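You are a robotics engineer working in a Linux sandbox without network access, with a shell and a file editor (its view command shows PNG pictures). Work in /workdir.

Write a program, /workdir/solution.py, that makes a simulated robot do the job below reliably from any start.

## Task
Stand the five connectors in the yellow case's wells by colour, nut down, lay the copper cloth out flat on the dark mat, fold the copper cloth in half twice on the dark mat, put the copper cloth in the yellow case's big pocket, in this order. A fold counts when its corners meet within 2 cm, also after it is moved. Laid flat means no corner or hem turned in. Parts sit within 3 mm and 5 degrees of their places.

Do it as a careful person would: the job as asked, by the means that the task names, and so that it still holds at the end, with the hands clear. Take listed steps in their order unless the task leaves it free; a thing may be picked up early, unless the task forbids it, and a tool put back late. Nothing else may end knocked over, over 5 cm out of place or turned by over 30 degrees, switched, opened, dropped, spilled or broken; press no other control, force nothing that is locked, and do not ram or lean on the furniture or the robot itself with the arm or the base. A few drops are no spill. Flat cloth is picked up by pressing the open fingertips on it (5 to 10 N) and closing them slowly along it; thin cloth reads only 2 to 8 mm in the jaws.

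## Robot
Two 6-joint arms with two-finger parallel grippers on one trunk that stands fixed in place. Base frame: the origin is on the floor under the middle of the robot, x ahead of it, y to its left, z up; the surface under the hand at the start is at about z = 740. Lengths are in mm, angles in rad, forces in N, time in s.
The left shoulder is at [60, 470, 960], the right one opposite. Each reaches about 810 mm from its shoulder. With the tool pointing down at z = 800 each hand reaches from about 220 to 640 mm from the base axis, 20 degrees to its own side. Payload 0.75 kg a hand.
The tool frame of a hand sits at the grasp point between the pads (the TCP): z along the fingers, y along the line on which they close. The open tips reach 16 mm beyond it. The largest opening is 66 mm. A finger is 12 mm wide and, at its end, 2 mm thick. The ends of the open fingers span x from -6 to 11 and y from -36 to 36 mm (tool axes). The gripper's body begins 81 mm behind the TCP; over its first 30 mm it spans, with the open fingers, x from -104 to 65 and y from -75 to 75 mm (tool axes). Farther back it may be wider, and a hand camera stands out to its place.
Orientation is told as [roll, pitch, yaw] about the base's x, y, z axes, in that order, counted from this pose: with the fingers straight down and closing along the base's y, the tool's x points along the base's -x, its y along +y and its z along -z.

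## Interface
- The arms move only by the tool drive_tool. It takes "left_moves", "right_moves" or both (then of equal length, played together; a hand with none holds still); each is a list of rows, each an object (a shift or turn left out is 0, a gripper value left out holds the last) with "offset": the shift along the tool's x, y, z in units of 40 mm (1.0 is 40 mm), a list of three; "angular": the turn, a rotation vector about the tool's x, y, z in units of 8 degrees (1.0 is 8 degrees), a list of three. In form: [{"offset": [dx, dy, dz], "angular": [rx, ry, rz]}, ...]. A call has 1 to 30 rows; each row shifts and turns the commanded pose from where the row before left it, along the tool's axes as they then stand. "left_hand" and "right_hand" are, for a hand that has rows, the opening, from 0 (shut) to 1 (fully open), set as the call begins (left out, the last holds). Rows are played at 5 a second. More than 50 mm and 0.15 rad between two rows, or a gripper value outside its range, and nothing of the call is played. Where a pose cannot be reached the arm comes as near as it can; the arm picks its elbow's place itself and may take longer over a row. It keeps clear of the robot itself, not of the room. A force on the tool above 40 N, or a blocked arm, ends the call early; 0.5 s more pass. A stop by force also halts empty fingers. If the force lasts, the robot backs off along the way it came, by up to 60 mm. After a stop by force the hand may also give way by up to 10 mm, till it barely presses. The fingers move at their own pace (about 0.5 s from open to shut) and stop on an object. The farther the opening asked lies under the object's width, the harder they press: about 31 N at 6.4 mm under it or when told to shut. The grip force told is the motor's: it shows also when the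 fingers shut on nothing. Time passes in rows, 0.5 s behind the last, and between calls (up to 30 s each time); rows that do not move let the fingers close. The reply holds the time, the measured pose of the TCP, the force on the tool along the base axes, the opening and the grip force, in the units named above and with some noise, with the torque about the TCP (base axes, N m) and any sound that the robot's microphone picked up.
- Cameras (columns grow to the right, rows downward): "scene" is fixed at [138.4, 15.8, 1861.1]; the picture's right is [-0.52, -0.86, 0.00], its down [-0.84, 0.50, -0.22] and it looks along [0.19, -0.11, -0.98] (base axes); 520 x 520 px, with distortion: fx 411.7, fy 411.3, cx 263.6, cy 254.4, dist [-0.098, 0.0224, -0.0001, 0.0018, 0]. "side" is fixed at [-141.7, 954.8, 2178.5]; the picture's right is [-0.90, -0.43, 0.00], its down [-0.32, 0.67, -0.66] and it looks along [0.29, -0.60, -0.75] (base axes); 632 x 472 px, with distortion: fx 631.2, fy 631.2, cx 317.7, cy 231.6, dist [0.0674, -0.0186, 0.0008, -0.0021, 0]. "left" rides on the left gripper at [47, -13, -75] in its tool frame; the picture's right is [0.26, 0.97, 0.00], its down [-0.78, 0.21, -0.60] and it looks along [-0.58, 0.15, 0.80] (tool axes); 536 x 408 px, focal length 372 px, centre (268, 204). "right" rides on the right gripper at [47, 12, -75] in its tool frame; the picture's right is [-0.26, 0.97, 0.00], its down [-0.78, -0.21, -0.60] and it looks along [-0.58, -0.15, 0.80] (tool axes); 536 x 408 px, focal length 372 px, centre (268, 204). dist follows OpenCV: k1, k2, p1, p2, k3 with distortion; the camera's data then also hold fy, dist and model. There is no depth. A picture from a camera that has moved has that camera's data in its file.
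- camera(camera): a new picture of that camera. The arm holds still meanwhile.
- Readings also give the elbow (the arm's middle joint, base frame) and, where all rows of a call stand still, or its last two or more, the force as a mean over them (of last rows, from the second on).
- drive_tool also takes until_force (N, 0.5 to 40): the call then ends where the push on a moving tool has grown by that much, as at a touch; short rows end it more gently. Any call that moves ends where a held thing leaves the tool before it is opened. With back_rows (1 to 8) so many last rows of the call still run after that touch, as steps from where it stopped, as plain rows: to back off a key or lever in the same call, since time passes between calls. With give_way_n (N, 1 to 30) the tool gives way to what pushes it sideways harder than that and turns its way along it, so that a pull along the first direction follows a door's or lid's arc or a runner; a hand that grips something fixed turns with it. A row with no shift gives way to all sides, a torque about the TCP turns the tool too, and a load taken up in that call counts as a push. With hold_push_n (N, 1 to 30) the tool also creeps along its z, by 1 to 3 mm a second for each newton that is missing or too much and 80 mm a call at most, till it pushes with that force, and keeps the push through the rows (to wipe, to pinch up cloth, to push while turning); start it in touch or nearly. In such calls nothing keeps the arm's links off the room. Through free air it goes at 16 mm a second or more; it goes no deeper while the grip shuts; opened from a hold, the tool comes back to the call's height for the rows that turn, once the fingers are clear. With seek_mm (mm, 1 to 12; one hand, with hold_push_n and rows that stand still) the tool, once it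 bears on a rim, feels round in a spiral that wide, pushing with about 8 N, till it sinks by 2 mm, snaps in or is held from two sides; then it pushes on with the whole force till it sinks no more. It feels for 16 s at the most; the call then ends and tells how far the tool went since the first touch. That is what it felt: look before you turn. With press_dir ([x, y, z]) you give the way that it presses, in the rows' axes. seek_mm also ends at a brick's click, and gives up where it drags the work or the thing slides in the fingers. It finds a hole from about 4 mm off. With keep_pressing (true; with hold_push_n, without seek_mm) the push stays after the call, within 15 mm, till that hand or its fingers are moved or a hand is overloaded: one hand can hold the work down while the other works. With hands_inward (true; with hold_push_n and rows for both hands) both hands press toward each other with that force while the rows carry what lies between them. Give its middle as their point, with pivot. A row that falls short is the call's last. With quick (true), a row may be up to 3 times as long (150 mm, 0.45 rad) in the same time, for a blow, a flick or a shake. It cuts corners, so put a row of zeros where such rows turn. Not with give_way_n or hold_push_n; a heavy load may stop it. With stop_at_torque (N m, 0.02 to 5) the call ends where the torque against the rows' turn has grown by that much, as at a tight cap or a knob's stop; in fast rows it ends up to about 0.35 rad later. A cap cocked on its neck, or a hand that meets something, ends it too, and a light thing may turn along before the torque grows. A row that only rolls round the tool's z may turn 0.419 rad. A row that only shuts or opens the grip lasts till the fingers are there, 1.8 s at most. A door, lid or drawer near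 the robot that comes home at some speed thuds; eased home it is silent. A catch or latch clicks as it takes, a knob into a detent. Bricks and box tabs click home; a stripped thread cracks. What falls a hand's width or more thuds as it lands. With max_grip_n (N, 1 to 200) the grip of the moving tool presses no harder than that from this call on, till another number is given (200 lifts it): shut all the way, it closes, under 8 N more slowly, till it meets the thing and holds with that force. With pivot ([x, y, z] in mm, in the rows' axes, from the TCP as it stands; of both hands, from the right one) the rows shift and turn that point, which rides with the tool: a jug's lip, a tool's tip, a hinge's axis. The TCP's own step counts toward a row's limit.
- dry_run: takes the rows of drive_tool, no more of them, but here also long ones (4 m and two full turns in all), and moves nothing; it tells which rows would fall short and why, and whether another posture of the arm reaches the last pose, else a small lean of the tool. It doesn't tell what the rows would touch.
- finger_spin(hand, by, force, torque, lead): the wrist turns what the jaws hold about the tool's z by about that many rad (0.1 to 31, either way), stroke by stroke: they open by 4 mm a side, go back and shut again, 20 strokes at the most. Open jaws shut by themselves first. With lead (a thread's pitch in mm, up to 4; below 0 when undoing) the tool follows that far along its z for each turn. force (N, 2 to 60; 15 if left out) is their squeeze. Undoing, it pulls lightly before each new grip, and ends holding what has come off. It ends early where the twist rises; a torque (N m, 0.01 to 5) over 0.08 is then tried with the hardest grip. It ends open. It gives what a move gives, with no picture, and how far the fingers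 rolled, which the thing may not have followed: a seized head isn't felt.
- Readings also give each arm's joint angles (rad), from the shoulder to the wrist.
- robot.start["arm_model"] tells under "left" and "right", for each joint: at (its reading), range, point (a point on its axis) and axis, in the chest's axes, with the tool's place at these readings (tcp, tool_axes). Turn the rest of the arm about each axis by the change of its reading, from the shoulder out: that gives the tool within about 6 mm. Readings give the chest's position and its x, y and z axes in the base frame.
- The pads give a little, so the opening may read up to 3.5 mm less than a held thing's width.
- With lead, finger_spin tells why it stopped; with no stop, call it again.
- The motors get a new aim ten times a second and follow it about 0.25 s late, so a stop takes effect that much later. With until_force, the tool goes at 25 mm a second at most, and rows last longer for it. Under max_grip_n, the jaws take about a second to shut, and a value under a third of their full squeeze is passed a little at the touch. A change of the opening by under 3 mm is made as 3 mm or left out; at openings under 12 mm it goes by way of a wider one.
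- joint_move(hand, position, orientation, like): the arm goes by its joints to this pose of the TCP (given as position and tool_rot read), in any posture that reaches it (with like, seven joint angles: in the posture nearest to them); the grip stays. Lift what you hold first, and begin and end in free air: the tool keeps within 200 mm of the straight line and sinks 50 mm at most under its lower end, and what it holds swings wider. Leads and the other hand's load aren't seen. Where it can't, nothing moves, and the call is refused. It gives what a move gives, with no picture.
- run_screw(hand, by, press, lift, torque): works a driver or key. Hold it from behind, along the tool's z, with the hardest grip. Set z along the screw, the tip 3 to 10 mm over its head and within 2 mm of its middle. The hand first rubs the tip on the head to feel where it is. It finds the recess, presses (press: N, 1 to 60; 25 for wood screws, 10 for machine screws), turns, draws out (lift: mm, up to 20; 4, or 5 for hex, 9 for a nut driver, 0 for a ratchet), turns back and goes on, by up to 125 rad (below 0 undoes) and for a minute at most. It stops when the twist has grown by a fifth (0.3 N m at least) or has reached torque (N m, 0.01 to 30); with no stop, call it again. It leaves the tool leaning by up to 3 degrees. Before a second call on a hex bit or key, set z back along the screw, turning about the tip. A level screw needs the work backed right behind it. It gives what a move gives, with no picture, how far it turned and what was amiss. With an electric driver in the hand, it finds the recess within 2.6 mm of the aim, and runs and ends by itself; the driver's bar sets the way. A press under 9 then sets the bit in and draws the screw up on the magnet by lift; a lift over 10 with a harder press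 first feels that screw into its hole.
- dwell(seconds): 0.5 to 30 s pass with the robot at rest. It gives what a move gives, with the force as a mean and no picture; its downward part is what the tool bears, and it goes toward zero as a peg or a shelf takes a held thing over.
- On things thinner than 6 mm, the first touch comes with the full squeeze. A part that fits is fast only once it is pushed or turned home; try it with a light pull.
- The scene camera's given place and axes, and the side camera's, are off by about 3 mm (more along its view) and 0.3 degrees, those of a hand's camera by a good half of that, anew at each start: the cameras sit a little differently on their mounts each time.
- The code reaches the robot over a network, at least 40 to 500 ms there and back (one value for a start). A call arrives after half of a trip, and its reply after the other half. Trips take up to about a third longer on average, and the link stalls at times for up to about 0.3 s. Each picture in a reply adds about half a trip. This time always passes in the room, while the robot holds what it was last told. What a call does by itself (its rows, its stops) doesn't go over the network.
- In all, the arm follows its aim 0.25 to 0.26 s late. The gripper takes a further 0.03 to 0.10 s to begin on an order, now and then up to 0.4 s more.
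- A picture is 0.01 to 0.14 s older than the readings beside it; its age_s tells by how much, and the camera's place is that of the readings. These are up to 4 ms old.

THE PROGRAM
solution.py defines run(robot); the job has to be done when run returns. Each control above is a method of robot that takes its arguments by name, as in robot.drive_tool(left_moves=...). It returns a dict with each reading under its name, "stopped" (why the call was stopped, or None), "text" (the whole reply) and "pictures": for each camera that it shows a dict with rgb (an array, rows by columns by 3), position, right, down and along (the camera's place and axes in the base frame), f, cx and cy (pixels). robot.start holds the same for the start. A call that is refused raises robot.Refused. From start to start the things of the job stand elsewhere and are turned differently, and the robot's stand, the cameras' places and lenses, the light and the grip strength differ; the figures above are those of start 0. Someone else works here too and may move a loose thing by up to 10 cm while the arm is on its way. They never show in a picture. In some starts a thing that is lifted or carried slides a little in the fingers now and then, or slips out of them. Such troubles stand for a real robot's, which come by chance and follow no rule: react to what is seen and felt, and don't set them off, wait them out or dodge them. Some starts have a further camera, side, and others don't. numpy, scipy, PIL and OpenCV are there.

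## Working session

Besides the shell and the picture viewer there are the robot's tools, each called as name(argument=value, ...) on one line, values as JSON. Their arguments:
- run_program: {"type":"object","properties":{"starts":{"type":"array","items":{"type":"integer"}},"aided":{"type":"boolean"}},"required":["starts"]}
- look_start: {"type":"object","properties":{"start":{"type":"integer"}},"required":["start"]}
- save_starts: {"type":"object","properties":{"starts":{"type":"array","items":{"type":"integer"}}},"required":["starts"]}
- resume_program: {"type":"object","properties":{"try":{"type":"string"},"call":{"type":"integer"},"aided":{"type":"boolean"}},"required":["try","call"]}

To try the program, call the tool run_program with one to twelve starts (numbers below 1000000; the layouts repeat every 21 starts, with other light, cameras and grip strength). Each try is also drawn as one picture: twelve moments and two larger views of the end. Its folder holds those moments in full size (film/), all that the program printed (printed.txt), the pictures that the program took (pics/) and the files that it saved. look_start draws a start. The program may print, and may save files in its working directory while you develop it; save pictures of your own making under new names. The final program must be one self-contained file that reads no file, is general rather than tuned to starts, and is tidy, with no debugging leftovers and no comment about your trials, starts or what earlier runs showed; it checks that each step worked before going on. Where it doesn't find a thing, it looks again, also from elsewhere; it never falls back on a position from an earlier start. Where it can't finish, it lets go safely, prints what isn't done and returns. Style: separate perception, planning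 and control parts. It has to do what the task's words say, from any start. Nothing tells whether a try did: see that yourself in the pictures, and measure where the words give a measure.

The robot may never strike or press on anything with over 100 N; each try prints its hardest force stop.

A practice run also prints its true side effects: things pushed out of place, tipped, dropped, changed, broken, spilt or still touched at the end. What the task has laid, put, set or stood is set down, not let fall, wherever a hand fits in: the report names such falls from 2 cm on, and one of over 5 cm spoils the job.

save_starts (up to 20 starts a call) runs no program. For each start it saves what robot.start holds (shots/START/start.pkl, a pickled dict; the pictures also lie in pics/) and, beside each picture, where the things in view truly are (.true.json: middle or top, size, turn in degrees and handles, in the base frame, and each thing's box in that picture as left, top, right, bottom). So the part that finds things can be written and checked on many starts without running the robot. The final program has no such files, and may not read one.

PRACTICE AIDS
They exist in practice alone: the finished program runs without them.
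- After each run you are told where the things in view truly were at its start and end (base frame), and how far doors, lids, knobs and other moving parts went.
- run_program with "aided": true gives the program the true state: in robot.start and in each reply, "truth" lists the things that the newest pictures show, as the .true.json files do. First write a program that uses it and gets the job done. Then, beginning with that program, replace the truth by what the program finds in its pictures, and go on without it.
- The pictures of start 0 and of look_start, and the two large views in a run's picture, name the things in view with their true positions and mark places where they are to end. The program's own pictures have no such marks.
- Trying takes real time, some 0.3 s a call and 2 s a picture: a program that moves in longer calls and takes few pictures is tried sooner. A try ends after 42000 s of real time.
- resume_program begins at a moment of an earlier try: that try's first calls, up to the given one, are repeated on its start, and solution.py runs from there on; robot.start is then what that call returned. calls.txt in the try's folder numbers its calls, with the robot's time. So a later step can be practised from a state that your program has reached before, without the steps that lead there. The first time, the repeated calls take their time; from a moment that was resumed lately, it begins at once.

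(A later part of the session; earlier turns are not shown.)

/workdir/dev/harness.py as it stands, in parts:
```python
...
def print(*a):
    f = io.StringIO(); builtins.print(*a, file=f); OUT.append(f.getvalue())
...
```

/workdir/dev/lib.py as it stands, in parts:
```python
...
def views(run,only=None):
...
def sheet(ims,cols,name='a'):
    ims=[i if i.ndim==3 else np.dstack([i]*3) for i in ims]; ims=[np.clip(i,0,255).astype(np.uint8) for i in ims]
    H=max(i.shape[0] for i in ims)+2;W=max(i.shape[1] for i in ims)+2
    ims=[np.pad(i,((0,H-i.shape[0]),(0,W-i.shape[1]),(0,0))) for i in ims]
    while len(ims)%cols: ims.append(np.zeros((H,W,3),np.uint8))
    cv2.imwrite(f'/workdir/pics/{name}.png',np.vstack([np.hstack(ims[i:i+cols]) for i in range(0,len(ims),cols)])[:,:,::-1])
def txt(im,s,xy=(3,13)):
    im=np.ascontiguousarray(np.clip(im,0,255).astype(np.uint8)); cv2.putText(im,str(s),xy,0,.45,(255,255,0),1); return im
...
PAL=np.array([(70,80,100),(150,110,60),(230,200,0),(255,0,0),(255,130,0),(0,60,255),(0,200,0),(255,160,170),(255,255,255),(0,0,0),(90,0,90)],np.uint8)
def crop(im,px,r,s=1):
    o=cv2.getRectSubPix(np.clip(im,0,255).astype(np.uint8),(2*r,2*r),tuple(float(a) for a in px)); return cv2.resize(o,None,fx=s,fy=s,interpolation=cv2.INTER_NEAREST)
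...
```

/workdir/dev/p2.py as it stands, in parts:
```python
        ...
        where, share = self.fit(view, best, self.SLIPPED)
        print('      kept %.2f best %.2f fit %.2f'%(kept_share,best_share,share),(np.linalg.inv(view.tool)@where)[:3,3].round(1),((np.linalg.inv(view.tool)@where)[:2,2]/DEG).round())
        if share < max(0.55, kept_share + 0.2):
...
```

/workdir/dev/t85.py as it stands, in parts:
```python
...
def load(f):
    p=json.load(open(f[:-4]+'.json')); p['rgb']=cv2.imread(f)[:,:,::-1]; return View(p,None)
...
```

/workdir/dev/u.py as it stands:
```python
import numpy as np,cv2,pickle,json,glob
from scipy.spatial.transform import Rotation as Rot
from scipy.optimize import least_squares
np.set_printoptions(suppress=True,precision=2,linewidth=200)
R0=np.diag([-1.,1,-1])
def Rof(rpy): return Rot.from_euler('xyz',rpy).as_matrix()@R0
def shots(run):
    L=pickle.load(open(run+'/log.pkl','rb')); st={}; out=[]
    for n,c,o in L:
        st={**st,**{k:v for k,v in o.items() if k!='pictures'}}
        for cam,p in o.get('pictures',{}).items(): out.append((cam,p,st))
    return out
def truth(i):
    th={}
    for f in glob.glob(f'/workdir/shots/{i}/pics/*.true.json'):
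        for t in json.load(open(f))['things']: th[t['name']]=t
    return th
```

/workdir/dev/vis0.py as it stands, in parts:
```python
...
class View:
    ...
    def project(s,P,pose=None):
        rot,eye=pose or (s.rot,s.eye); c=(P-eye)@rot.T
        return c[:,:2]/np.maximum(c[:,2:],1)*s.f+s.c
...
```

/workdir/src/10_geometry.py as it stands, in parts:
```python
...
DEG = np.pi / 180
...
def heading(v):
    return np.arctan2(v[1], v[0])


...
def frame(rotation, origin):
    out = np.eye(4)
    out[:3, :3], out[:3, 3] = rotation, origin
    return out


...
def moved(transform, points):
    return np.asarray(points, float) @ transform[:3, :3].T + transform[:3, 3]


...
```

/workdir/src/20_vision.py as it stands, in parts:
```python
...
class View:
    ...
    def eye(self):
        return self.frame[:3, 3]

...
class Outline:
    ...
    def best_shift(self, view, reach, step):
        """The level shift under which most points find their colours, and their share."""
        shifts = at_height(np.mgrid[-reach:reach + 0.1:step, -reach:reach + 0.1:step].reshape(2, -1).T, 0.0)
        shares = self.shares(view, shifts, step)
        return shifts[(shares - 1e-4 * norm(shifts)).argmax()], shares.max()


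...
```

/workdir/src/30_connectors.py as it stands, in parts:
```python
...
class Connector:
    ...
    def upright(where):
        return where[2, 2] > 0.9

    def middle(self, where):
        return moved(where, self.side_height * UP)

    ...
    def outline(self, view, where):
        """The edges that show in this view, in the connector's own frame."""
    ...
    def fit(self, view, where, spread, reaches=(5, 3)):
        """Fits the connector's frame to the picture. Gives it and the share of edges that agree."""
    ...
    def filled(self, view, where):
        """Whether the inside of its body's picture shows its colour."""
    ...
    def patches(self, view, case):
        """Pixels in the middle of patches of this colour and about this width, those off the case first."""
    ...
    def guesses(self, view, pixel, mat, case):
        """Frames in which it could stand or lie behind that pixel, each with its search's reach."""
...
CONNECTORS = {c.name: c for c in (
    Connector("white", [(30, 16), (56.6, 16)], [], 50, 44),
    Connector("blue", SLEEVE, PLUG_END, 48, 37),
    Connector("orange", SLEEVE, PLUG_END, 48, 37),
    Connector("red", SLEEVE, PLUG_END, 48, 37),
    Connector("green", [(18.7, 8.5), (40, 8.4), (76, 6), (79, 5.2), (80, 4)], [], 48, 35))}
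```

```bash
cd /workdir; tail -n +331 src/80_cloth*; cat src/90_*
```

```text
        hold, leftward = self.held["left"], way(np.pi / 2)
        yaw_as_it_lay, hold.face = hold.yaw + hold.turn(leftward), OTHER_FACE
        if abs(yaw_as_it_lay) < abs(hold.yaw + hold.turn(leftward)):
            hold.face = SAME_FACE

        def station(xy, height, share=1.0):
            return self.station({"left": xy}, height, {"left": share * hold.turn(leftward)})

        self.carry([self.lift_off(["left"]), station(start, 250, 0.4), station((x + 20, 180), 475, 0.8),
                    station((x, -75), 470)], pace=30, rest=4)
        self.carry([station((x, y), height) for y, height in ((-55, 390), (95, 250), (300, 60), (385, 30))], pace=24)

    def lay_triangle(self):
        """Lifts the roll by both ends and lays it so that its loose corners point to the robot.

        The right hand keeps its corner. Gives where that lies.
        """
        half = norm(self.tips("left") - self.tips("right")) / 2 - 2
        middle = np.array([545, self.job.mat[1] / 2 + 50])
        ends = {hand: Tip(middle, (0, SIDE[hand])).inside(-half - self.held[hand].depth) for hand in HANDS}

        def over(shift, height, tilt=0.0):
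            return self.over(ends, height, tilt, shift)

        self.carry([self.lift_off(HANDS), over((-205, 80), 170), over((-250, 0), 290)], pace=24, rest=4)
        self.carry([over((-235, 0), 215), over((-45, 0), 50, 0.3), over((0, 0), 26, 0.5)], pace=20)
        self.release(self.over({"left": ends["left"]}, self.LAY_HEIGHT, self.LAY_TILT))
        return ends["right"]

    def lay_again(self, shape):
        corners = shape.corners()
        self.lay_by(best_edge(self.arms, zip(corners, corners[1:] + corners[:1]), shape), shape)

    def lay_by_near_edge(self, shape):
        self.lay_by(share_out(self.arms, sorted(shape.corners(), key=lambda tip: tip.xy[0])[:2])[1], shape)

    def turn_over(self, shape):
        """Lays the cloth by its far corners, which brings up what was turned under."""
        self.lay_by(share_out(self.arms, sorted(shape.corners(), key=lambda tip: tip.xy[0])[2:])[1], shape)

    def lay_by(self, corners, shape):
        spots = self.take(corners)
        for hold in self.held.values():
            hold.face = OTHER_FACE if turns_over(spots, shape) else SAME_FACE
        self.lay_by_edge()

    def lay_by_edge(self):
        """Hangs the cloth from two neighbouring corners and lays it toward the robot, its far hem dragging."""
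        middle = cloth_place(self.job.mat) + (self.DRAWN_ALONG, 0)
        diagonals = {hand: np.array([-1, SIDE[hand]]) for hand in HANDS}
        targets = {hand: Tip(middle + diagonal * CLOTH_SIDE / 2, diagonal) for hand, diagonal in diagonals.items()}

        def over(run, height, tilt=0.0):
            """Tips that are turned over are bent down, and upright fingers bend them back."""
            return self.over(targets, height, tilt * (1.0 if self.held["left"].face == SAME_FACE else 0.2), (run, 0))

        start, first = self.lift_off(HANDS), over(200, 300)
        half_way = {hand: (start[hand] + first[hand]) / 2 for hand in HANDS}
        self.carry([start, half_way, first, over(270, 345, self.BACK_TILT), over(300, 345)], pace=25, rest=2)
        self.carry([over(run, height) for run, height in ((240, 270), (150, 215), (40, 215), (10, 345))], pace=28)
        farthest = min(362, self.job.mat[0] + MAT_HALF - targets["left"].xy[0] - 18)
        self.carry([over(farthest, 340)], pace=25, rest=4)
        height = self.EDGE_HEIGHT
        steps = (farthest - 35, 285), (235, 262), (130, 190), (45, 55 + height, 0.2), (14, 17 + height, 0.45)
        self.carry([over(*step) for step in steps], pace=20)
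        self.release(over(0, height, self.LAY_TILT))

    def look_at_corners(self, shape):
        """Finds the open cloth's corners, anticlockwise from the near right; their flaw is how blunt they look.

        Seen from over the cloth, a corner that is only raised looks whole.
        """
        self.corners = near_right, far_right, far_left, near_left = frame_tips(shape.frame())
        for tips in ({"left": far_left, "right": far_right}, {"left": near_left, "right": near_right}):
            for hand, view in self.look_along(tips, 75).items():
                tips[hand].flaw = bluntness(view, tips[hand], MAT_Z + 2)
        self.job.report("corners cut off by " + ", ".join(f"{tip.flaw:.1f}" for tip in self.corners) + " mm")
        return self.corners

    def smooth(self, shape):
        """One hand holds the cloth down, while the other one flattens what is turned in or up on its side."""
        for hand, other in (HANDS, HANDS[::-1]):
            dents = [dent for dent in turned_in(self.corners, NEAT_CORNERS)
                     if SIDE[hand] * (dent.xy[1] - shape.middle[1]) > 0]
            if dents:
                self.pin_down(other, shape.middle + (0, 100 * SIDE[other]))
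            for dent in dents:
                self.brush(hand, dent)

    def pin_down(self, hand, xy):
        """Presses the cloth to the mat there with one hand, while the other one makes room."""
        other = HANDS[1 - HANDS.index(hand)]
        pin = self.arms[hand].reaching(xy, self.floor(hand), self.arms[hand].bearing(xy))
        aside = (xy[0] - 60, xy[1] + 260 * SIDE[other])
        waiting = self.arms[other].reaching(aside, self.floor(other) + 70, self.arms[other].bearing(aside))
        lifted = {hand: self.lift_off([hand], 45 * (self.tips(hand)[2] < 850))[hand] for hand in HANDS}
        self.move([lifted, {hand: raised(pin, 50), other: waiting}], pace=40, gaps={hand: 8, other: 0})
        self.rig.descend({hand: pin}, [25, 10, 0])
        self.rig.still([hand], 4, hold_push_n=8, keep_pressing=True)

    def brush(self, hand, dent):
        """Passes outward just above the cloth, which turns a flap back, and presses the flap down."""
        arm = self.arms[hand]
        yaw = arm.bearing(dent.xy) + wrap(heading(dent.outward) - arm.bearing(dent.xy), np.pi / 2)

        def over(run, height):
            return {hand: arm.reaching(dent.xy + run * dent.outward, self.floor(hand) + height, yaw)}

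        runs = np.linspace(-dent.flaw - 24, dent.flaw - 3, 4)
        self.move([over(runs[0] - 14, 45)], pace=35)
        self.rig.descend(over(runs[0] - 7, 0), [25, 12])
        for run in runs:
            self.rig.settle(over(run, 4))
        self.rig.settle(over(runs[-1], -1))
        self.rig.still([hand], 4, hold_push_n=3)
        self.move([self.lift_off([hand], 45)], pace=25)


class Folding(Handling):
    """Folds the flat cloth twice and puts it into the pocket.

    For a fold the hands lift the cloth by the line of the crease, so that its halves hang
    side by side, and lay them down together.
    """

    # The ways down: how far the hands are short of their landing, their height, the share of their tilt.
    # The doubled cloth hangs splayed, and its leading half must be dragged back before it bears.
    FIRST_DRAPE = [(202, 164, 0.0), (182, 140, 0.0), (130, 112, 0.0), (65, 70, 0.3), (15, 30, 0.8), (0, 12, 1.0)]
    SECOND_DRAPE = [(250, 170, 0.0), (205, 152, 0.0), (160, 134, 0.0), (110, 102, 0.0), (60, 66, 0.3), (15, 30, 0.8),
                    (0, 12, 1.0)]
    # On a bared hem the fingers stand with their outer edges; later they lean on to make room for the far hand.
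    ON_EDGE = 0.42
    LEANING_BACK = np.array([0.74, 0.0])
    PEEL = 23.0
    # The upper half tends to land too far from the robot; the ends of the second crease are set against that.
    SKEW = 2.0
    FOLD_TILT, FOLD_RUN = 0.62, 6.5

    def find_hems(self, hems, lean=0.0, pinch=None):
        """The hems as the hands' cameras show them from over their pinches."""
        poses = self.pinch_poses(hems, pinch) if pinch else self.ridge_poses(hems, lean)
        self.hover({hand: backed(p, 42) for hand, p in poses.items()})
        found = {hand: hem_near(self.rig.look(hand), hem, self.floor(hand)) for hand, hem in hems.items()}
        if None in found.values():
            raise Setback("a hem is not where it was")
        return found

    def peel(self, hem):
        """Slides the upper layer back from the open hem, for a pinch takes one layer only."""
        start, finish = (self.ridge_poses({"left": hem.inside(depth)}, self.ON_EDGE) for depth in (9, 9 + self.PEEL))
        self.rig.descend(start, [30, 20], backed)
        self.touch_down(start, 42, 5)
        self.rig.slide("left", start["left"], finish["left"], 5)
        self.move([self.lift_off(["left"], 30)], pace=30)

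    def take_lower_layer(self, hem):
        """The left hand takes the lower layer at the open hem, on which the upper one then rides, and leans back."""
        def station(xy, height):
            return self.station({"left": xy}, height, {"left": 0.0}, {"left": self.held["left"].lean})

        self.peel(self.find_hems({"left": hem}, self.ON_EDGE)["left"])
        for _ in range(3):
            hem = self.find_hems({"left": hem}, self.ON_EDGE)["left"]
            self.take_ridges({"left": hem.inside(5.5)}, self.ON_EDGE)
            xy = self.tips("left")[:2]
            self.held["left"].lean = self.LEANING_BACK
            self.carry([station(xy, 24)], pace=12)
            self.rig.settle(station(xy, 27))
            if not lies_at(self.rig.look("left"), hem, self.floor("left")):
                return
            self.release(station(xy - 12 * hem.outward, 8), 42)
        raise Setback("the fingers get no hold on the lower layer")

    def drape(self, ends, trailing, steps, tilts, aside=0.0):
        """Lifts the cloth and lays it so that it trails behind the hands, which come in from aside."""
        turns = dict.fromkeys(ends, 0.0)

        def station(places, height, share):
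            leans = {hand: self.held[hand].lean + share * np.array(tilts[hand]) for hand in ends}
            return self.station(places, height, turns, leans)

        def over(run, height, share):
            shift = run * trailing + aside * np.clip((run - 130) / 100, 0, 1) * left_of(trailing)
            return station({hand: xy + shift for hand, xy in ends.items()}, height, share)

        hanging, *sinking, landed = (over(*step) for step in steps)
        lifted = station({hand: self.tips(hand)[:2] for hand in ends}, 178, 0.0)
        self.carry([self.lift_off(ends, 25), lifted, hanging], pace=16, rest=3)
        self.carry(sinking, pace=16)
        self.release(landed)

    def halve(self, shape):
        """The first fold: its crease comes to lie across the mat, away from the robot."""
        right, _, left, _ = side_middles(shape.frame())
        hems = self.find_hems({"left": left, "right": right})
        self.take_ridges({hand: hem.inside(10) for hand, hem in hems.items()})
        half = norm(self.tips("left") - self.tips("right")) / 2 + 1
        ends = {hand: strip_place(self.job.mat) + (0, SIDE[hand] * half) for hand in HANDS}
        self.drape(ends, way(np.pi), self.FIRST_DRAPE, dict.fromkeys(HANDS, (-0.3, 0)))

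    def quarter(self, shape):
        """The second fold: its crease comes to lie toward the case."""
        _, far, _, near = side_middles(shape.frame())
        self.take_lower_layer(near.shifted((0, self.SKEW)))
        far = self.find_hems({"right": far.shifted((0, -self.SKEW))})["right"]
        self.take_ridges({"right": far.inside(13)}, ridges=CREASE_RIDGES)
        span = norm(self.tips("left") - self.tips("right")) + 1
        end = packet_place(self.job.case)
        for hold in self.held.values():
            hold.lean = hold.lean + (0, 0.3)
        ends, tilts = {"left": end, "right": end + (span, 0)}, {"left": (-0.3, 0), "right": (0, 0)}
        self.drape(ends, way(np.pi / 2), self.SECOND_DRAPE, tilts, end[0] - 320)

    def take_fold(self, fold, run, tilt):
        """Slides the outer finger under the fold and brings the inner one down on it, which pleats no layer."""
        pinch = Underhand(36, 0, 3)

        def under(depth):
            z = self.floor("right", fold.xy) + pinch.gap / 2 * np.sin(tilt)
            middle = depth + pinch.gap / 2 * np.cos(tilt)
            return in_reach({"right": pinch_pose(self.arms["right"], fold, z, middle, tilt)})

        start, finish = under(-11), under(run)
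        self.rig.descend(start, [32, 20], gaps={"right": pinch.gap})
        self.touch_down(start, pinch.gap, pinch.push)
        self.rig.slide("right", start["right"], finish["right"], pinch.push)
        self.held["right"] = Hold(self.rig.pose("right"), pinch.gap, fold)
        self.shut(["right"], pinch.push, pinch)
        return not self.empty_handed(["right"])

    def take_packet(self, shape, forward):
        """Takes the packet by the middle of its last fold, where no layer can be missed.

        Gives a function for the poses in which that fold faces forward.
        """
        def station(xy, height, tilt=0.45):
            return self.station({"right": xy}, height, {"right": self.held["right"].turn(forward)},
                                {"right": -tilt * forward})

        fold = side_middles(shape.frame())[0]
        for run in (self.FOLD_RUN, self.FOLD_RUN + 10):
            fold = self.find_hems({"right": fold}, pinch=FOUR_LAYERS[0])["right"]
            if self.take_fold(fold, run, self.FOLD_TILT):
                return station
        self.take(self.find_hems({"right": fold}, pinch=FOUR_LAYERS[0]), FOUR_LAYERS, aimed=False)
        return station

    def look_at_stack(self, shape):
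        """Gives how far apart the packet's free corners lie."""
        corner = frame_tips(shape.frame())[3]
        z = support_z(shape.middle, self.job.mat, self.job.case)
        hand = "left" if z == MAT_Z else "right"
        view = self.look_along({hand: Tip(corner.xy, -corner.outward)}, 45)[hand]
        self.stack = Stack(view, corner, z)
        self.job.report(f"corners {self.stack.spread:.1f} mm apart, the top one off by {-self.stack.offset.round()}")
        return self.stack.spread

    def look_at_strip(self, shape):
        """Gives how far apart the corners lie after the first fold."""
        near_right, _, _, near_left = frame_tips(shape.frame())
        corners = {"left": near_left, "right": near_right}
        views = self.look_along({hand: Tip(tip.xy, -tip.outward) for hand, tip in corners.items()}, 45)
        left, right = (Stack(views[hand], corners[hand], MAT_Z).spread for hand in HANDS)
        self.job.report(f"corners {left:.1f} and {right:.1f} mm apart")
        return max(left, right)

    def draw_top(self, shape):
        """Draws the packet's top corner, and the upper half with it, over the corners that show under it."""
        arm, stack = self.arms["left"], self.stack
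        xy = stack.top - 32 * frame_tips(shape.frame())[3].outward
        start = arm.reaching(xy, self.floor("left") + 6, arm.bearing(xy))
        self.hover({"left": raised(start, 45)})
        self.rig.descend({"left": start}, [30, 20], gaps={"left": 8})
        self.touch_down({"left": start}, 8, 3)
        start[:2] = self.rig.pose("left")[:2]
        self.rig.slide("left", start, start + np.r_[top_shift(stack), 0, 0, 0, 0], 3)
        self.move([self.lift_off(["left"], 12), self.lift_off(["left"], 45)], pace=15)

    def square_up(self, shape):
        """Tows the packet over the mat with its fold raised, so that its layers pull straight."""
        self.job.park("left")
        entry = pocket_entry(self.job.case)
        station = self.take_packet(shape, entry.outward)
        start = self.tips("right")[:2]
        end = start + np.clip((entry.inside(88).xy - start) * (0.3, 1), -150, 40)
        path = [station(start + share * (end - start), height) for share, height in ((0.3, 68), (0.65, 72))]
        self.carry([self.lift_off(["right"], 25), *path, station(end - 14 * entry.outward, 32)], pace=12)
        self.release(station(end, 14), 30)

    def stow(self, shape):
        """Tows the packet into the pocket."""
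        self.job.find_landmarks()
        entry = pocket_entry(self.job.case)
        inward = entry.outward
        station = self.take_packet(shape, inward)
        start = self.tips("right")[:2]

        def beyond_wall(run, height, tilt=0.45):
            return station(entry.xy + run * inward + 10 * np.clip(1 - run / 150, 0, 1) * left_of(inward), height, tilt)

        way_left = (entry.xy - start) @ inward
        run_up = [station(start + 0.4 * (entry.xy - start), 45)] * int(way_left > 60)
        steps = (-20, 72), (40, 70), (100, 55)
        over_wall = [beyond_wall(run, height) for run, height in steps if run > 15 - way_left]
        self.carry([self.lift_off(["right"], 25), *run_up, *over_wall, beyond_wall(172, 28, 0.3)], pace=12)
        self.release(beyond_wall(182, 16, 0.3), 30)


# ======================================================================================
# The order of the steps
# ======================================================================================

class Packing:
    """Looks at the cloth and takes the step that its state calls for, till it lies folded in the pocket."""

    MOST_STEPS = 90
    # After this many seconds the cloth is not spread anew, but packed as it has come out.
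    PATIENCE = 1600.0
    FOLD_SLACK = 13.0
    # How far apart the corners may look: to need no more care, after the first fold, and after the second.
    NEAT, STRIP_SPREAD, PACKET_SPREAD = 11.0, 15.0, 16.5

    def __init__(self, job):
        self.job, self.spreading, self.folding = job, Spreading(job), Folding(job)
        self.history, self.faults = [], set()

    def last(self, *steps):
        return bool(self.history) and self.history[-1] in steps

    def repeats(self, step):
        """How many times running that step has just been taken."""
        return len(list(itertools.takewhile(lambda taken: taken == step, reversed(self.history))))

    def late(self):
        return self.job.clock() > self.PATIENCE

    def accepts(self, good, fault):
        """Whether to go on from a result: if it is good, or if it is too late for another."""
        self.faults.discard(fault)
        if not good and self.late():
            self.faults.add(fault)
        return good or self.late()

    def in_pocket(self, shape):
        return self.last(self.folding.stow) and beyond_pocket(shape, self.job.case) < 6

    def packed(self, shape):
        return self.in_pocket(shape) and self.accepts(self.folding.look_at_stack(shape) < self.PACKET_SPREAD,
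                                                      "the corners of the second fold do not meet")

    def step_for_packet(self, shape):
        folding, half = self.folding, CLOTH_SIDE / 2
        if self.last(folding.quarter):
            return folding.square_up
        if self.last(folding.stow):
            return None if self.in_pocket(shape) else folding.stow
        spread = folding.look_at_stack(shape)
        wanted = self.NEAT + 2 * self.repeats(folding.draw_top)
        if spread > wanted and norm(top_shift(folding.stack)) > 5 and self.repeats(folding.draw_top) < 3:
            return folding.draw_top
        good = spread < self.PACKET_SPREAD and measures(shape, half, half, self.FOLD_SLACK)
        return folding.stow if self.accepts(good, "the corners of the second fold do not meet") else None

    def step_for_strip(self, shape):
        good = self.folding.look_at_strip(shape) < self.STRIP_SPREAD
        return self.folding.quarter if self.accepts(good, "the corners of the first fold do not meet") else None

    def step_for_square(self, shape):
        spreading = self.spreading
        corners = spreading.look_at_corners(shape)
        if turned_in(corners, NEAT_CORNERS) and not self.last(spreading.smooth):
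            return spreading.smooth
        bent = turned_in(corners, FLAT_CORNERS)
        if self.accepts(not bent, "a corner of the cloth was turned in"):
            return self.folding.halve
        face_up = spreading.turn_over in self.history[-2:] and all(dent.outward[0] < 0 for dent in bent)
        return spreading.lay_by_near_edge if face_up else spreading.turn_over

    def step_onward(self, shape):
        """The step that goes on from cloth of that shape; None if it has to be spread anew."""
        folding, half = self.folding, CLOTH_SIDE / 2
        if self.last(folding.quarter, folding.square_up, folding.draw_top, folding.stow):
            if measures(shape, half, half, 40):
                return self.step_for_packet(shape)
        if self.last(folding.halve, folding.quarter) and measures(shape, half, CLOTH_SIDE, self.FOLD_SLACK):
            return self.step_for_strip(shape)
        if is_square(shape) and lies_ready(shape, self.job.mat):
            return self.step_for_square(shape)
        return None

    def step_anew(self, shape):
        """The step that spreads cloth of that shape anew."""
        spreading, folding = self.spreading, self.folding
        if shape.share > 0.68:
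            return spreading.lay_again
        folded = self.last(folding.halve, folding.quarter, folding.square_up, folding.draw_top, folding.stow)
        stuck = folded or self.repeats(spreading.open_out) > 1 or not best_tip(self.job.rig.arms["left"], shape)
        return spreading.fetch if stuck else spreading.open_out

    def run(self):
        """Gives what is amiss with the cloth in the end."""
        for _ in range(self.MOST_STEPS):
            shape = self.spreading.shape()
            try:
                if self.packed(shape):
                    return sorted(self.faults)
                step = self.step_onward(shape)
                if step is None or self.repeats(step) > 2:
                    if self.late():
                        break
                    step = self.step_anew(shape)
                self.job.report(f"{step.__name__}: the cloth covers {shape.share:.0%} of its size")
                self.history.append(step)
                step(shape)
            except Setback as trouble:
                self.job.report(trouble)
                self.spreading.let_go()
        return ["the cloth does not lie folded twice in the pocket"]


def do_job(job):
    """Gives what is not done."""
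    job.survey()
    undone = [f"the {name} connector is not in its well" for name in Seating(job).run()]
    job.find_landmarks()
    return undone + Packing(job).run()


def run(robot):
    job = Job(robot)
    try:
        undone = do_job(job)
    except Setback as trouble:
        undone = [f"the job was broken off: {trouble}"]
        job.rig.still(HANDS, 2, gaps=dict.fromkeys(HANDS, FULL_GAP))
    job.park(*HANDS)
    job.report("not done: " + "; ".join(undone) if undone else "done")
```

```bash
cd /workdir/dev; cat build.py ed.py; cat t92.py t94.py | head -80; ls ../runs | tail -40; cat res.sh
```

```text
import sys,glob,pickle,base64,zlib
# build.py a.py,b.py [run call]...
src=''.join(open(f).read() for f in sorted(glob.glob('/workdir/src/*.py')))
if len(sys.argv)>1:
    st={}
    for run,c in zip(sys.argv[2::2],sys.argv[3::2]):
        st[run,int(c)]=base64.b64encode(zlib.compress(pickle.load(open(f'/workdir/runs/{run}/log.pkl','rb'))['check'][int(c)])).decode()
    src+=open('/workdir/dev/harness.py').read()+f'\nSTATES={st!r}\n'+''.join(open(f).read() for f in sys.argv[1].split(','))
compile(src,'solution.py','exec')
open('/workdir/solution.py','w').write(src)
def sub(f,a,b):
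    f='/workdir/src/'+f.removesuffix('.py')+'.py'; s=open(f).read(); assert s.count(a)==1,(f,a,s.count(a)); open(f,'w').write(s.replace(a,b))
import glob,re,json,sys,numpy as np
for d in sorted(glob.glob('/workdir/runs/%s_*'%sys.argv[1])):
    L=[l for l in open(d+'/log.txt') if 'text:' not in l]
    print('==',d[-3:],open(d+'/printed.txt').read().split()[0]); B=[]; steps=[]; c=None
    for l in L:
        m=re.match(r'\[\d+\] ([A-Z_]+) t=',l)
        if m and m[1] in('OPEN_OUT','LAY_AGAIN','LAY_BY_NEAR_EDGE','TURN_OVER','SMOOTH'): steps.append(dict(OPEN_OUT='O',LAY_AGAIN='A',LAY_BY_NEAR_EDGE='An',TURN_OVER='At',SMOOTH='B')[m[1]])
        m=re.search(r'SHAPE (\S+) true (\S+)',l)
        if m: c=np.array(json.loads(m[2]),float)
        m=re.search(r'BLUNT (\S+) (\S+) short (\S+) z (\S+)',l)
        if m:
            k=int(np.linalg.norm(c[:,:2]-json.loads(m[2]),axis=1).argmin()); B.append('%s b%2.0f s%2s z%2s'%('K' if k%2 else ' ',float(m[1]),m[3],m[4]))
            if len(B)==4: print('  %-8s'%''.join(steps)[-8:],' |'.join(n+B[i] for n,i in (('NR',3),('FR',1),('FL',0),('NL',2)))); B=[]; steps=[]
        m=re.search(r'FACE (\S+)',l)
        if m: steps.append('+' if m[1]=='1' else '-')
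        m=re.search(r'STRIP.*',l)
        if m: print('           ',m[0])
import glob,re,json,sys,numpy as np
I=lambda a:'('+','.join('%3d'%x for x in np.rint(a))+')'
for d in sorted(sum([glob.glob('/workdir/runs/%s_*'%r) for r in sys.argv[1:]],[])):
    L=[l for l in open(d+'/log.txt') if 'text:' not in l]; step=None; o=None
    for l in L:
        m=re.match(r'\[\d+\] ([A-Z_]+) t=',l)
        if m: step=m[1]
        m=re.search(r'order (.*)',l)
        if m: o=json.loads(m[1])
        m=re.search(r'SHAPE (\S+) true (\S+)',l); k=re.search(r'(hanging) .* (\[\[\S+\]\])$',l)
        if (m or k) and step in('QUARTER','SQUARE_UP','DRAW_TOP','STOW'):
            c=np.array(json.loads((m or k)[2]),float)[o]; md=np.median(c,0); md[2]=743
            print('\n'+d[-3:]+(' K=NL' if o[3]%2 else ' K=NR') if k else '\n        ','hang' if k else step[:4].lower(),' '.join(n+I(p-md) for n,p in zip('NR FR FL NL'.split(),c)),'%2d'%np.linalg.norm(c[:,None]-c,axis=-1).max(),end=' ')
        m=re.search(r'STACK (\S+) offset (\S+)',l)
        if m: print('e',m[1],m[2],end=' ')
        m=re.search(r'slid l (\S+) miss (\S+) (\S+)',l)
        if m and step=='DRAW_TOP': print('slid',m[3],end=' ')
070_start152
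070_start153
070_start154
070_start155
071_start156
071_start157
071_start158
071_start159
071_start160
071_start161
071_start162
071_start163
071_start164
071_start165
071_start166
071_start167
072_start133
072_start135
072_start138
072_start141
072_start168
072_start169
072_start170
072_start171
072_start172
072_start173
072_start174
072_start175
073_start176
073_start177
073_start178
073_start179
073_start180
073_start181
073_start182
073_start183
073_start184
073_start185
073_start186
073_start187
#!/bin/bash
date; cd /workdir/runs; R=$(ls | tail -1); echo $R; cat $R/log.txt | grep -v "text: \['stopped" | sed 's/, /,/g'; cd ../dev; python3 t25.py $R ${1:-5} ${2:-0} ${3:-9999} $4
```

```bash
cd /workdir/dev; cat > t102.py <<'E'
from lib import *
import ast,re
def land(run):
    t=open('/workdir/runs/%s/printed.txt'%run).read()
    return t
for a in sys.argv[1:]:
    s,call,name=a.split(':'); run='073_start'+s; call=int(call)
    v=views(run,lambda d:d['call']==call)[0]
    print(a, {k:(x if k in('mat','case') else '') for k,x in v.info.items()})
    mat,case=v.info['mat'],v.info['case']
    c=CONNECTORS[name]
    t=[t for t in v.info['truth'] if t['name'].startswith(name)]
    print(t)
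    px=c.patches(v,case); print('patches',px.tolist())
    for p in px:
        best=[]
        for where,reach in c.guesses(v,p,mat,case):
            shift,share=c.outline(v,where).moved(where).best_shift(v,reach,1.5)
            best.append((share,frame(np.eye(3),shift)@where))
        best.sort(key=lambda b:-b[0])
        for share,w in best[:3]:
            f=c.fit(v,w,c.STANDING if c.upright(w) else c.LYING)
            print('  ',p,'%.2f'%share,c.middle(w).round(),int(heading(-w[:2,2])/DEG) if not c.upright(w) else 'up','filled',c.filled(v,w),'fit %.2f'%f[1])
E
python3 t102.py 185:245:orange 176:164:white 176:343:white 184:249:white 184:355:white 185:229:white 185:292:white
```

```text
185:245:orange {'call': '', 'camera': '', 'frame': '', 'tool': '', 'joints': '', 'tone': '', 'gap': '', 'truth': '', 'poses': '', 'gaps': ''}Traceback (most recent call last):
  File "/workdir/dev/t102.py", line 10, in <module>
    mat,case=v.info['mat'],v.info['case']
             ~~~~~~^^^^^^^
KeyError: 'mat'
```

```bash
cd /workdir/dev; cat harness.py; grep -n "def landmarks" -A8 lib.py; cat >> lib.py <<'E'
def landmarks(run,call):
    L=pickle.load(open('/workdir/runs/'+run+'/log.pkl','rb'))['check']
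    k=max([c for c in L if c<=call] or [min(L)]); s=pickle.loads(L[k]); return s
E
python3 -c "
from lib import *
s=landmarks('073_start185',245); print(type(s), s.keys() if hasattr(s,'keys') else s)"
```

```text
# ---- development harness
import pickle, base64, zlib, traceback
np.set_printoptions(suppress=True, precision=2, linewidth=200)
import builtins, io
OUT = []
def print(*a):
    f = io.StringIO(); builtins.print(*a, file=f); OUT.append(f.getvalue())
VIEWS = []; NCALL = [0]; CHECK = {}
_call, _look = Rig.call, Rig.look
def call(self, control, **a):
    r = _call(self, control, **a); NCALL[0] += 1
    if r.get("stopped"): print("  [%d] stopped:" % NCALL[0], r["stopped"])
    odd = [l for l in r.get("text", "").split("\n") if l != "taken" and not any(l.startswith(k) for k in ("clock", "left_", "right_", "chest", "left joints allow", "right joints allow"))]
    if odd: print("  [%d] text:" % NCALL[0], odd)
    snapshot(); return r
def look(self, camera):
    v = _look(self, camera)
    VIEWS.append(dict(call=NCALL[0], camera=camera, frame=v.frame, tool=v.tool, joints=v.joints, tone=v.tone, gap=getattr(v, 'gap', None), truth=self.readings.get("truth"),
                      poses={h: self.pose(h) for h in HANDS}, gaps={h: self.gap(h) for h in HANDS}))
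    return v
Rig.call, Rig.look = call, look
JOB = [None]; FROM = [None]
def snapshot():
    j = JOB[0]
    if j is None: return
    r = j.rig
    CHECK[NCALL[0]] = pickle.dumps(dict(job={k: v for k, v in j.__dict__.items() if isinstance(v, (np.ndarray, int, float, str, bool, tuple, type(None)))},
        rig={k: v for k, v in r.__dict__.items() if k not in ("robot", "arms", "aims")}, errors={h: r.arms[h].errors for h in HANDS}))
def cloth_truth(j):
    for t in j.rig.readings.get("truth") or []:
        if t["name"] == "copper cloth": return t
def tell(j, tag=""):
    t = cloth_truth(j)
    print("[%d] %s" % (NCALL[0], tag), "t=%.0f" % j.rig.readings["clock"], "gaps", j.rig.gap("left"), j.rig.gap("right"),
          t and (np.array(t["own_corners"]).astype(int).tolist(), t["lies_open"], t["top_z"]))
class _Start:
    def __init__(s, r): s.start = r
def run(robot):
    if STATES:
        sts = [(k, pickle.loads(zlib.decompress(base64.b64decode(v)))) for k, v in STATES.items()]
        key, st = min(sts, key=lambda s: abs(s[1]["rig"]["readings"]["clock"] - robot.start["clock"]) + 50 * np.abs(np.subtract(s[1]["rig"]["readings"]["left_joint angles"], robot.start["left_joint angles"])).sum())
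        STATE_CALL = key[1]; FROM[0] = key; print("resumed", key, st["rig"]["readings"]["clock"], robot.start["clock"])
        job = Job(_Start(st["rig"]["readings"])); job.rig.robot = robot; job.rig.fixed_cameras = ['scene']
        job.__dict__.update(st["job"]); job.rig.__dict__.update(st["rig"]); NCALL[0] = STATE_CALL
        for h in HANDS: job.rig.arms[h].errors = st["errors"][h]
    else:
        job = Job(robot)
    JOB[0] = job
    try:
        experiment(job)
    except Exception:
        builtins.print('EXCEPTION')
        print("".join(l for l in traceback.format_exc().splitlines(True) if "^^" not in l and "~~" not in l)[-600:])
    finally:
        pickle.dump(dict(views=VIEWS, check=CHECK), open("log.pkl", "wb"))
        open("log.txt", "w").write("".join(OUT))
<class 'dict'> dict_keys(['job', 'rig', 'errors'])
```

```bash
cd /workdir/dev; sed -i "s/mat,case=v.info\['mat'\],v.info\['case'\]/j=landmarks(run,call)['job']; mat,case=j['mat'],j['case']/; s/^    print(a, .*/    print(a)/" t102.py; python3 t102.py 185:245:orange 176:164:white 176:343:white 184:249:white 184:355:white 185:229:white 185:292:white
```

```text
185:245:orange
[{'name': 'orange attenuator', 'centre': [263.0, -549.0, 750.0], 'size': [20.0, 20.0, 56.0], 'yaw': 34.0, 'tilt': 90, 'foot_top_z': [737.0, 763.0]}]
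patches [[296, 94]]
   [296  94] 0.83 [ 266. -554.  750.] 120 filled False fit 0.00
   [296  94] 0.76 [ 266. -554.  750.] 131 filled False fit 0.00
   [296  94] 0.66 [ 264. -554.  750.] -60 filled False fit 0.00
176:164:white
[{'name': 'white finned load', 'centre': [260.0, -464.0, 756.0], 'size': [32.0, 32.0, 58.0], 'yaw': -16.0, 'tilt': 90, 'foot_top_z': [733.0, 779.0]}]
patches []
176:343:white
[{'name': 'white finned load', 'centre': [260.0, -464.0, 756.0], 'size': [32.0, 32.0, 58.0], 'yaw': -16.0, 'tilt': 90, 'foot_top_z': [733.0, 779.0]}]
patches [[283, 72]]
   [283  72] 0.71 [ 270. -443.  756.] -108 filled True fit 0.00
   [283  72] 0.69 [ 268. -447.  756.] -11 filled True fit 0.42
   [283  72] 0.67 [ 274. -441.  756.] -83 filled False fit 0.00
184:249:white
[{'name': 'white finned load', 'centre': [452.0, -170.0, 758.0], 'size': [32.0, 32.0, 58.0], 'yaw': -124.0, 'tilt': 90, 'foot_top_z': [736.0, 780.0]}]
patches []
184:355:white
[{'name': 'white finned load', 'centre': [452.0, -170.0, 758.0], 'size': [32.0, 32.0, 58.0], 'yaw': -124.0, 'tilt': 90, 'foot_top_z': [736.0, 780.0]}]
patches [[424, 181]]
185:229:white
[{'name': 'white finned load', 'centre': [409.0, -171.0, 758.0], 'size': [32.0, 32.0, 58.0], 'yaw': 74.0, 'tilt': 90, 'foot_top_z': [739.0, 777.0]}]
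patches []
185:292:white
[{'name': 'white finned load', 'centre': [409.0, -171.0, 758.0], 'size': [32.0, 32.0, 58.0], 'yaw': 74.0, 'tilt': 90, 'foot_top_z': [739.0, 777.0]}]
patches []
```

```bash
cd /workdir/dev; cat > t103.py <<'E'
from lib import *
ims=[]
for a in sys.argv[1:]:
    s,call,name=a.split(':'); run='073_start'+s; call=int(call)
    v=views(run,lambda d:d['call']==call)[0]
    t=[t for t in v.info['truth'] if t['name'].startswith(name)][0]
    px=v.project(np.array(t['centre']))
    ims+= [txt(crop(v.rgb*1.3,px,100,1.5),a+' '+str(np.round(v.tone,2))),crop(PAL[v.labels],px,100,1.5)]
sheet(ims,6)
E
python3 t103.py 185:245:orange 176:164:white 176:343:white 184:249:white 184:355:white 185:229:white 185:292:white
```

```text
(no output)
```

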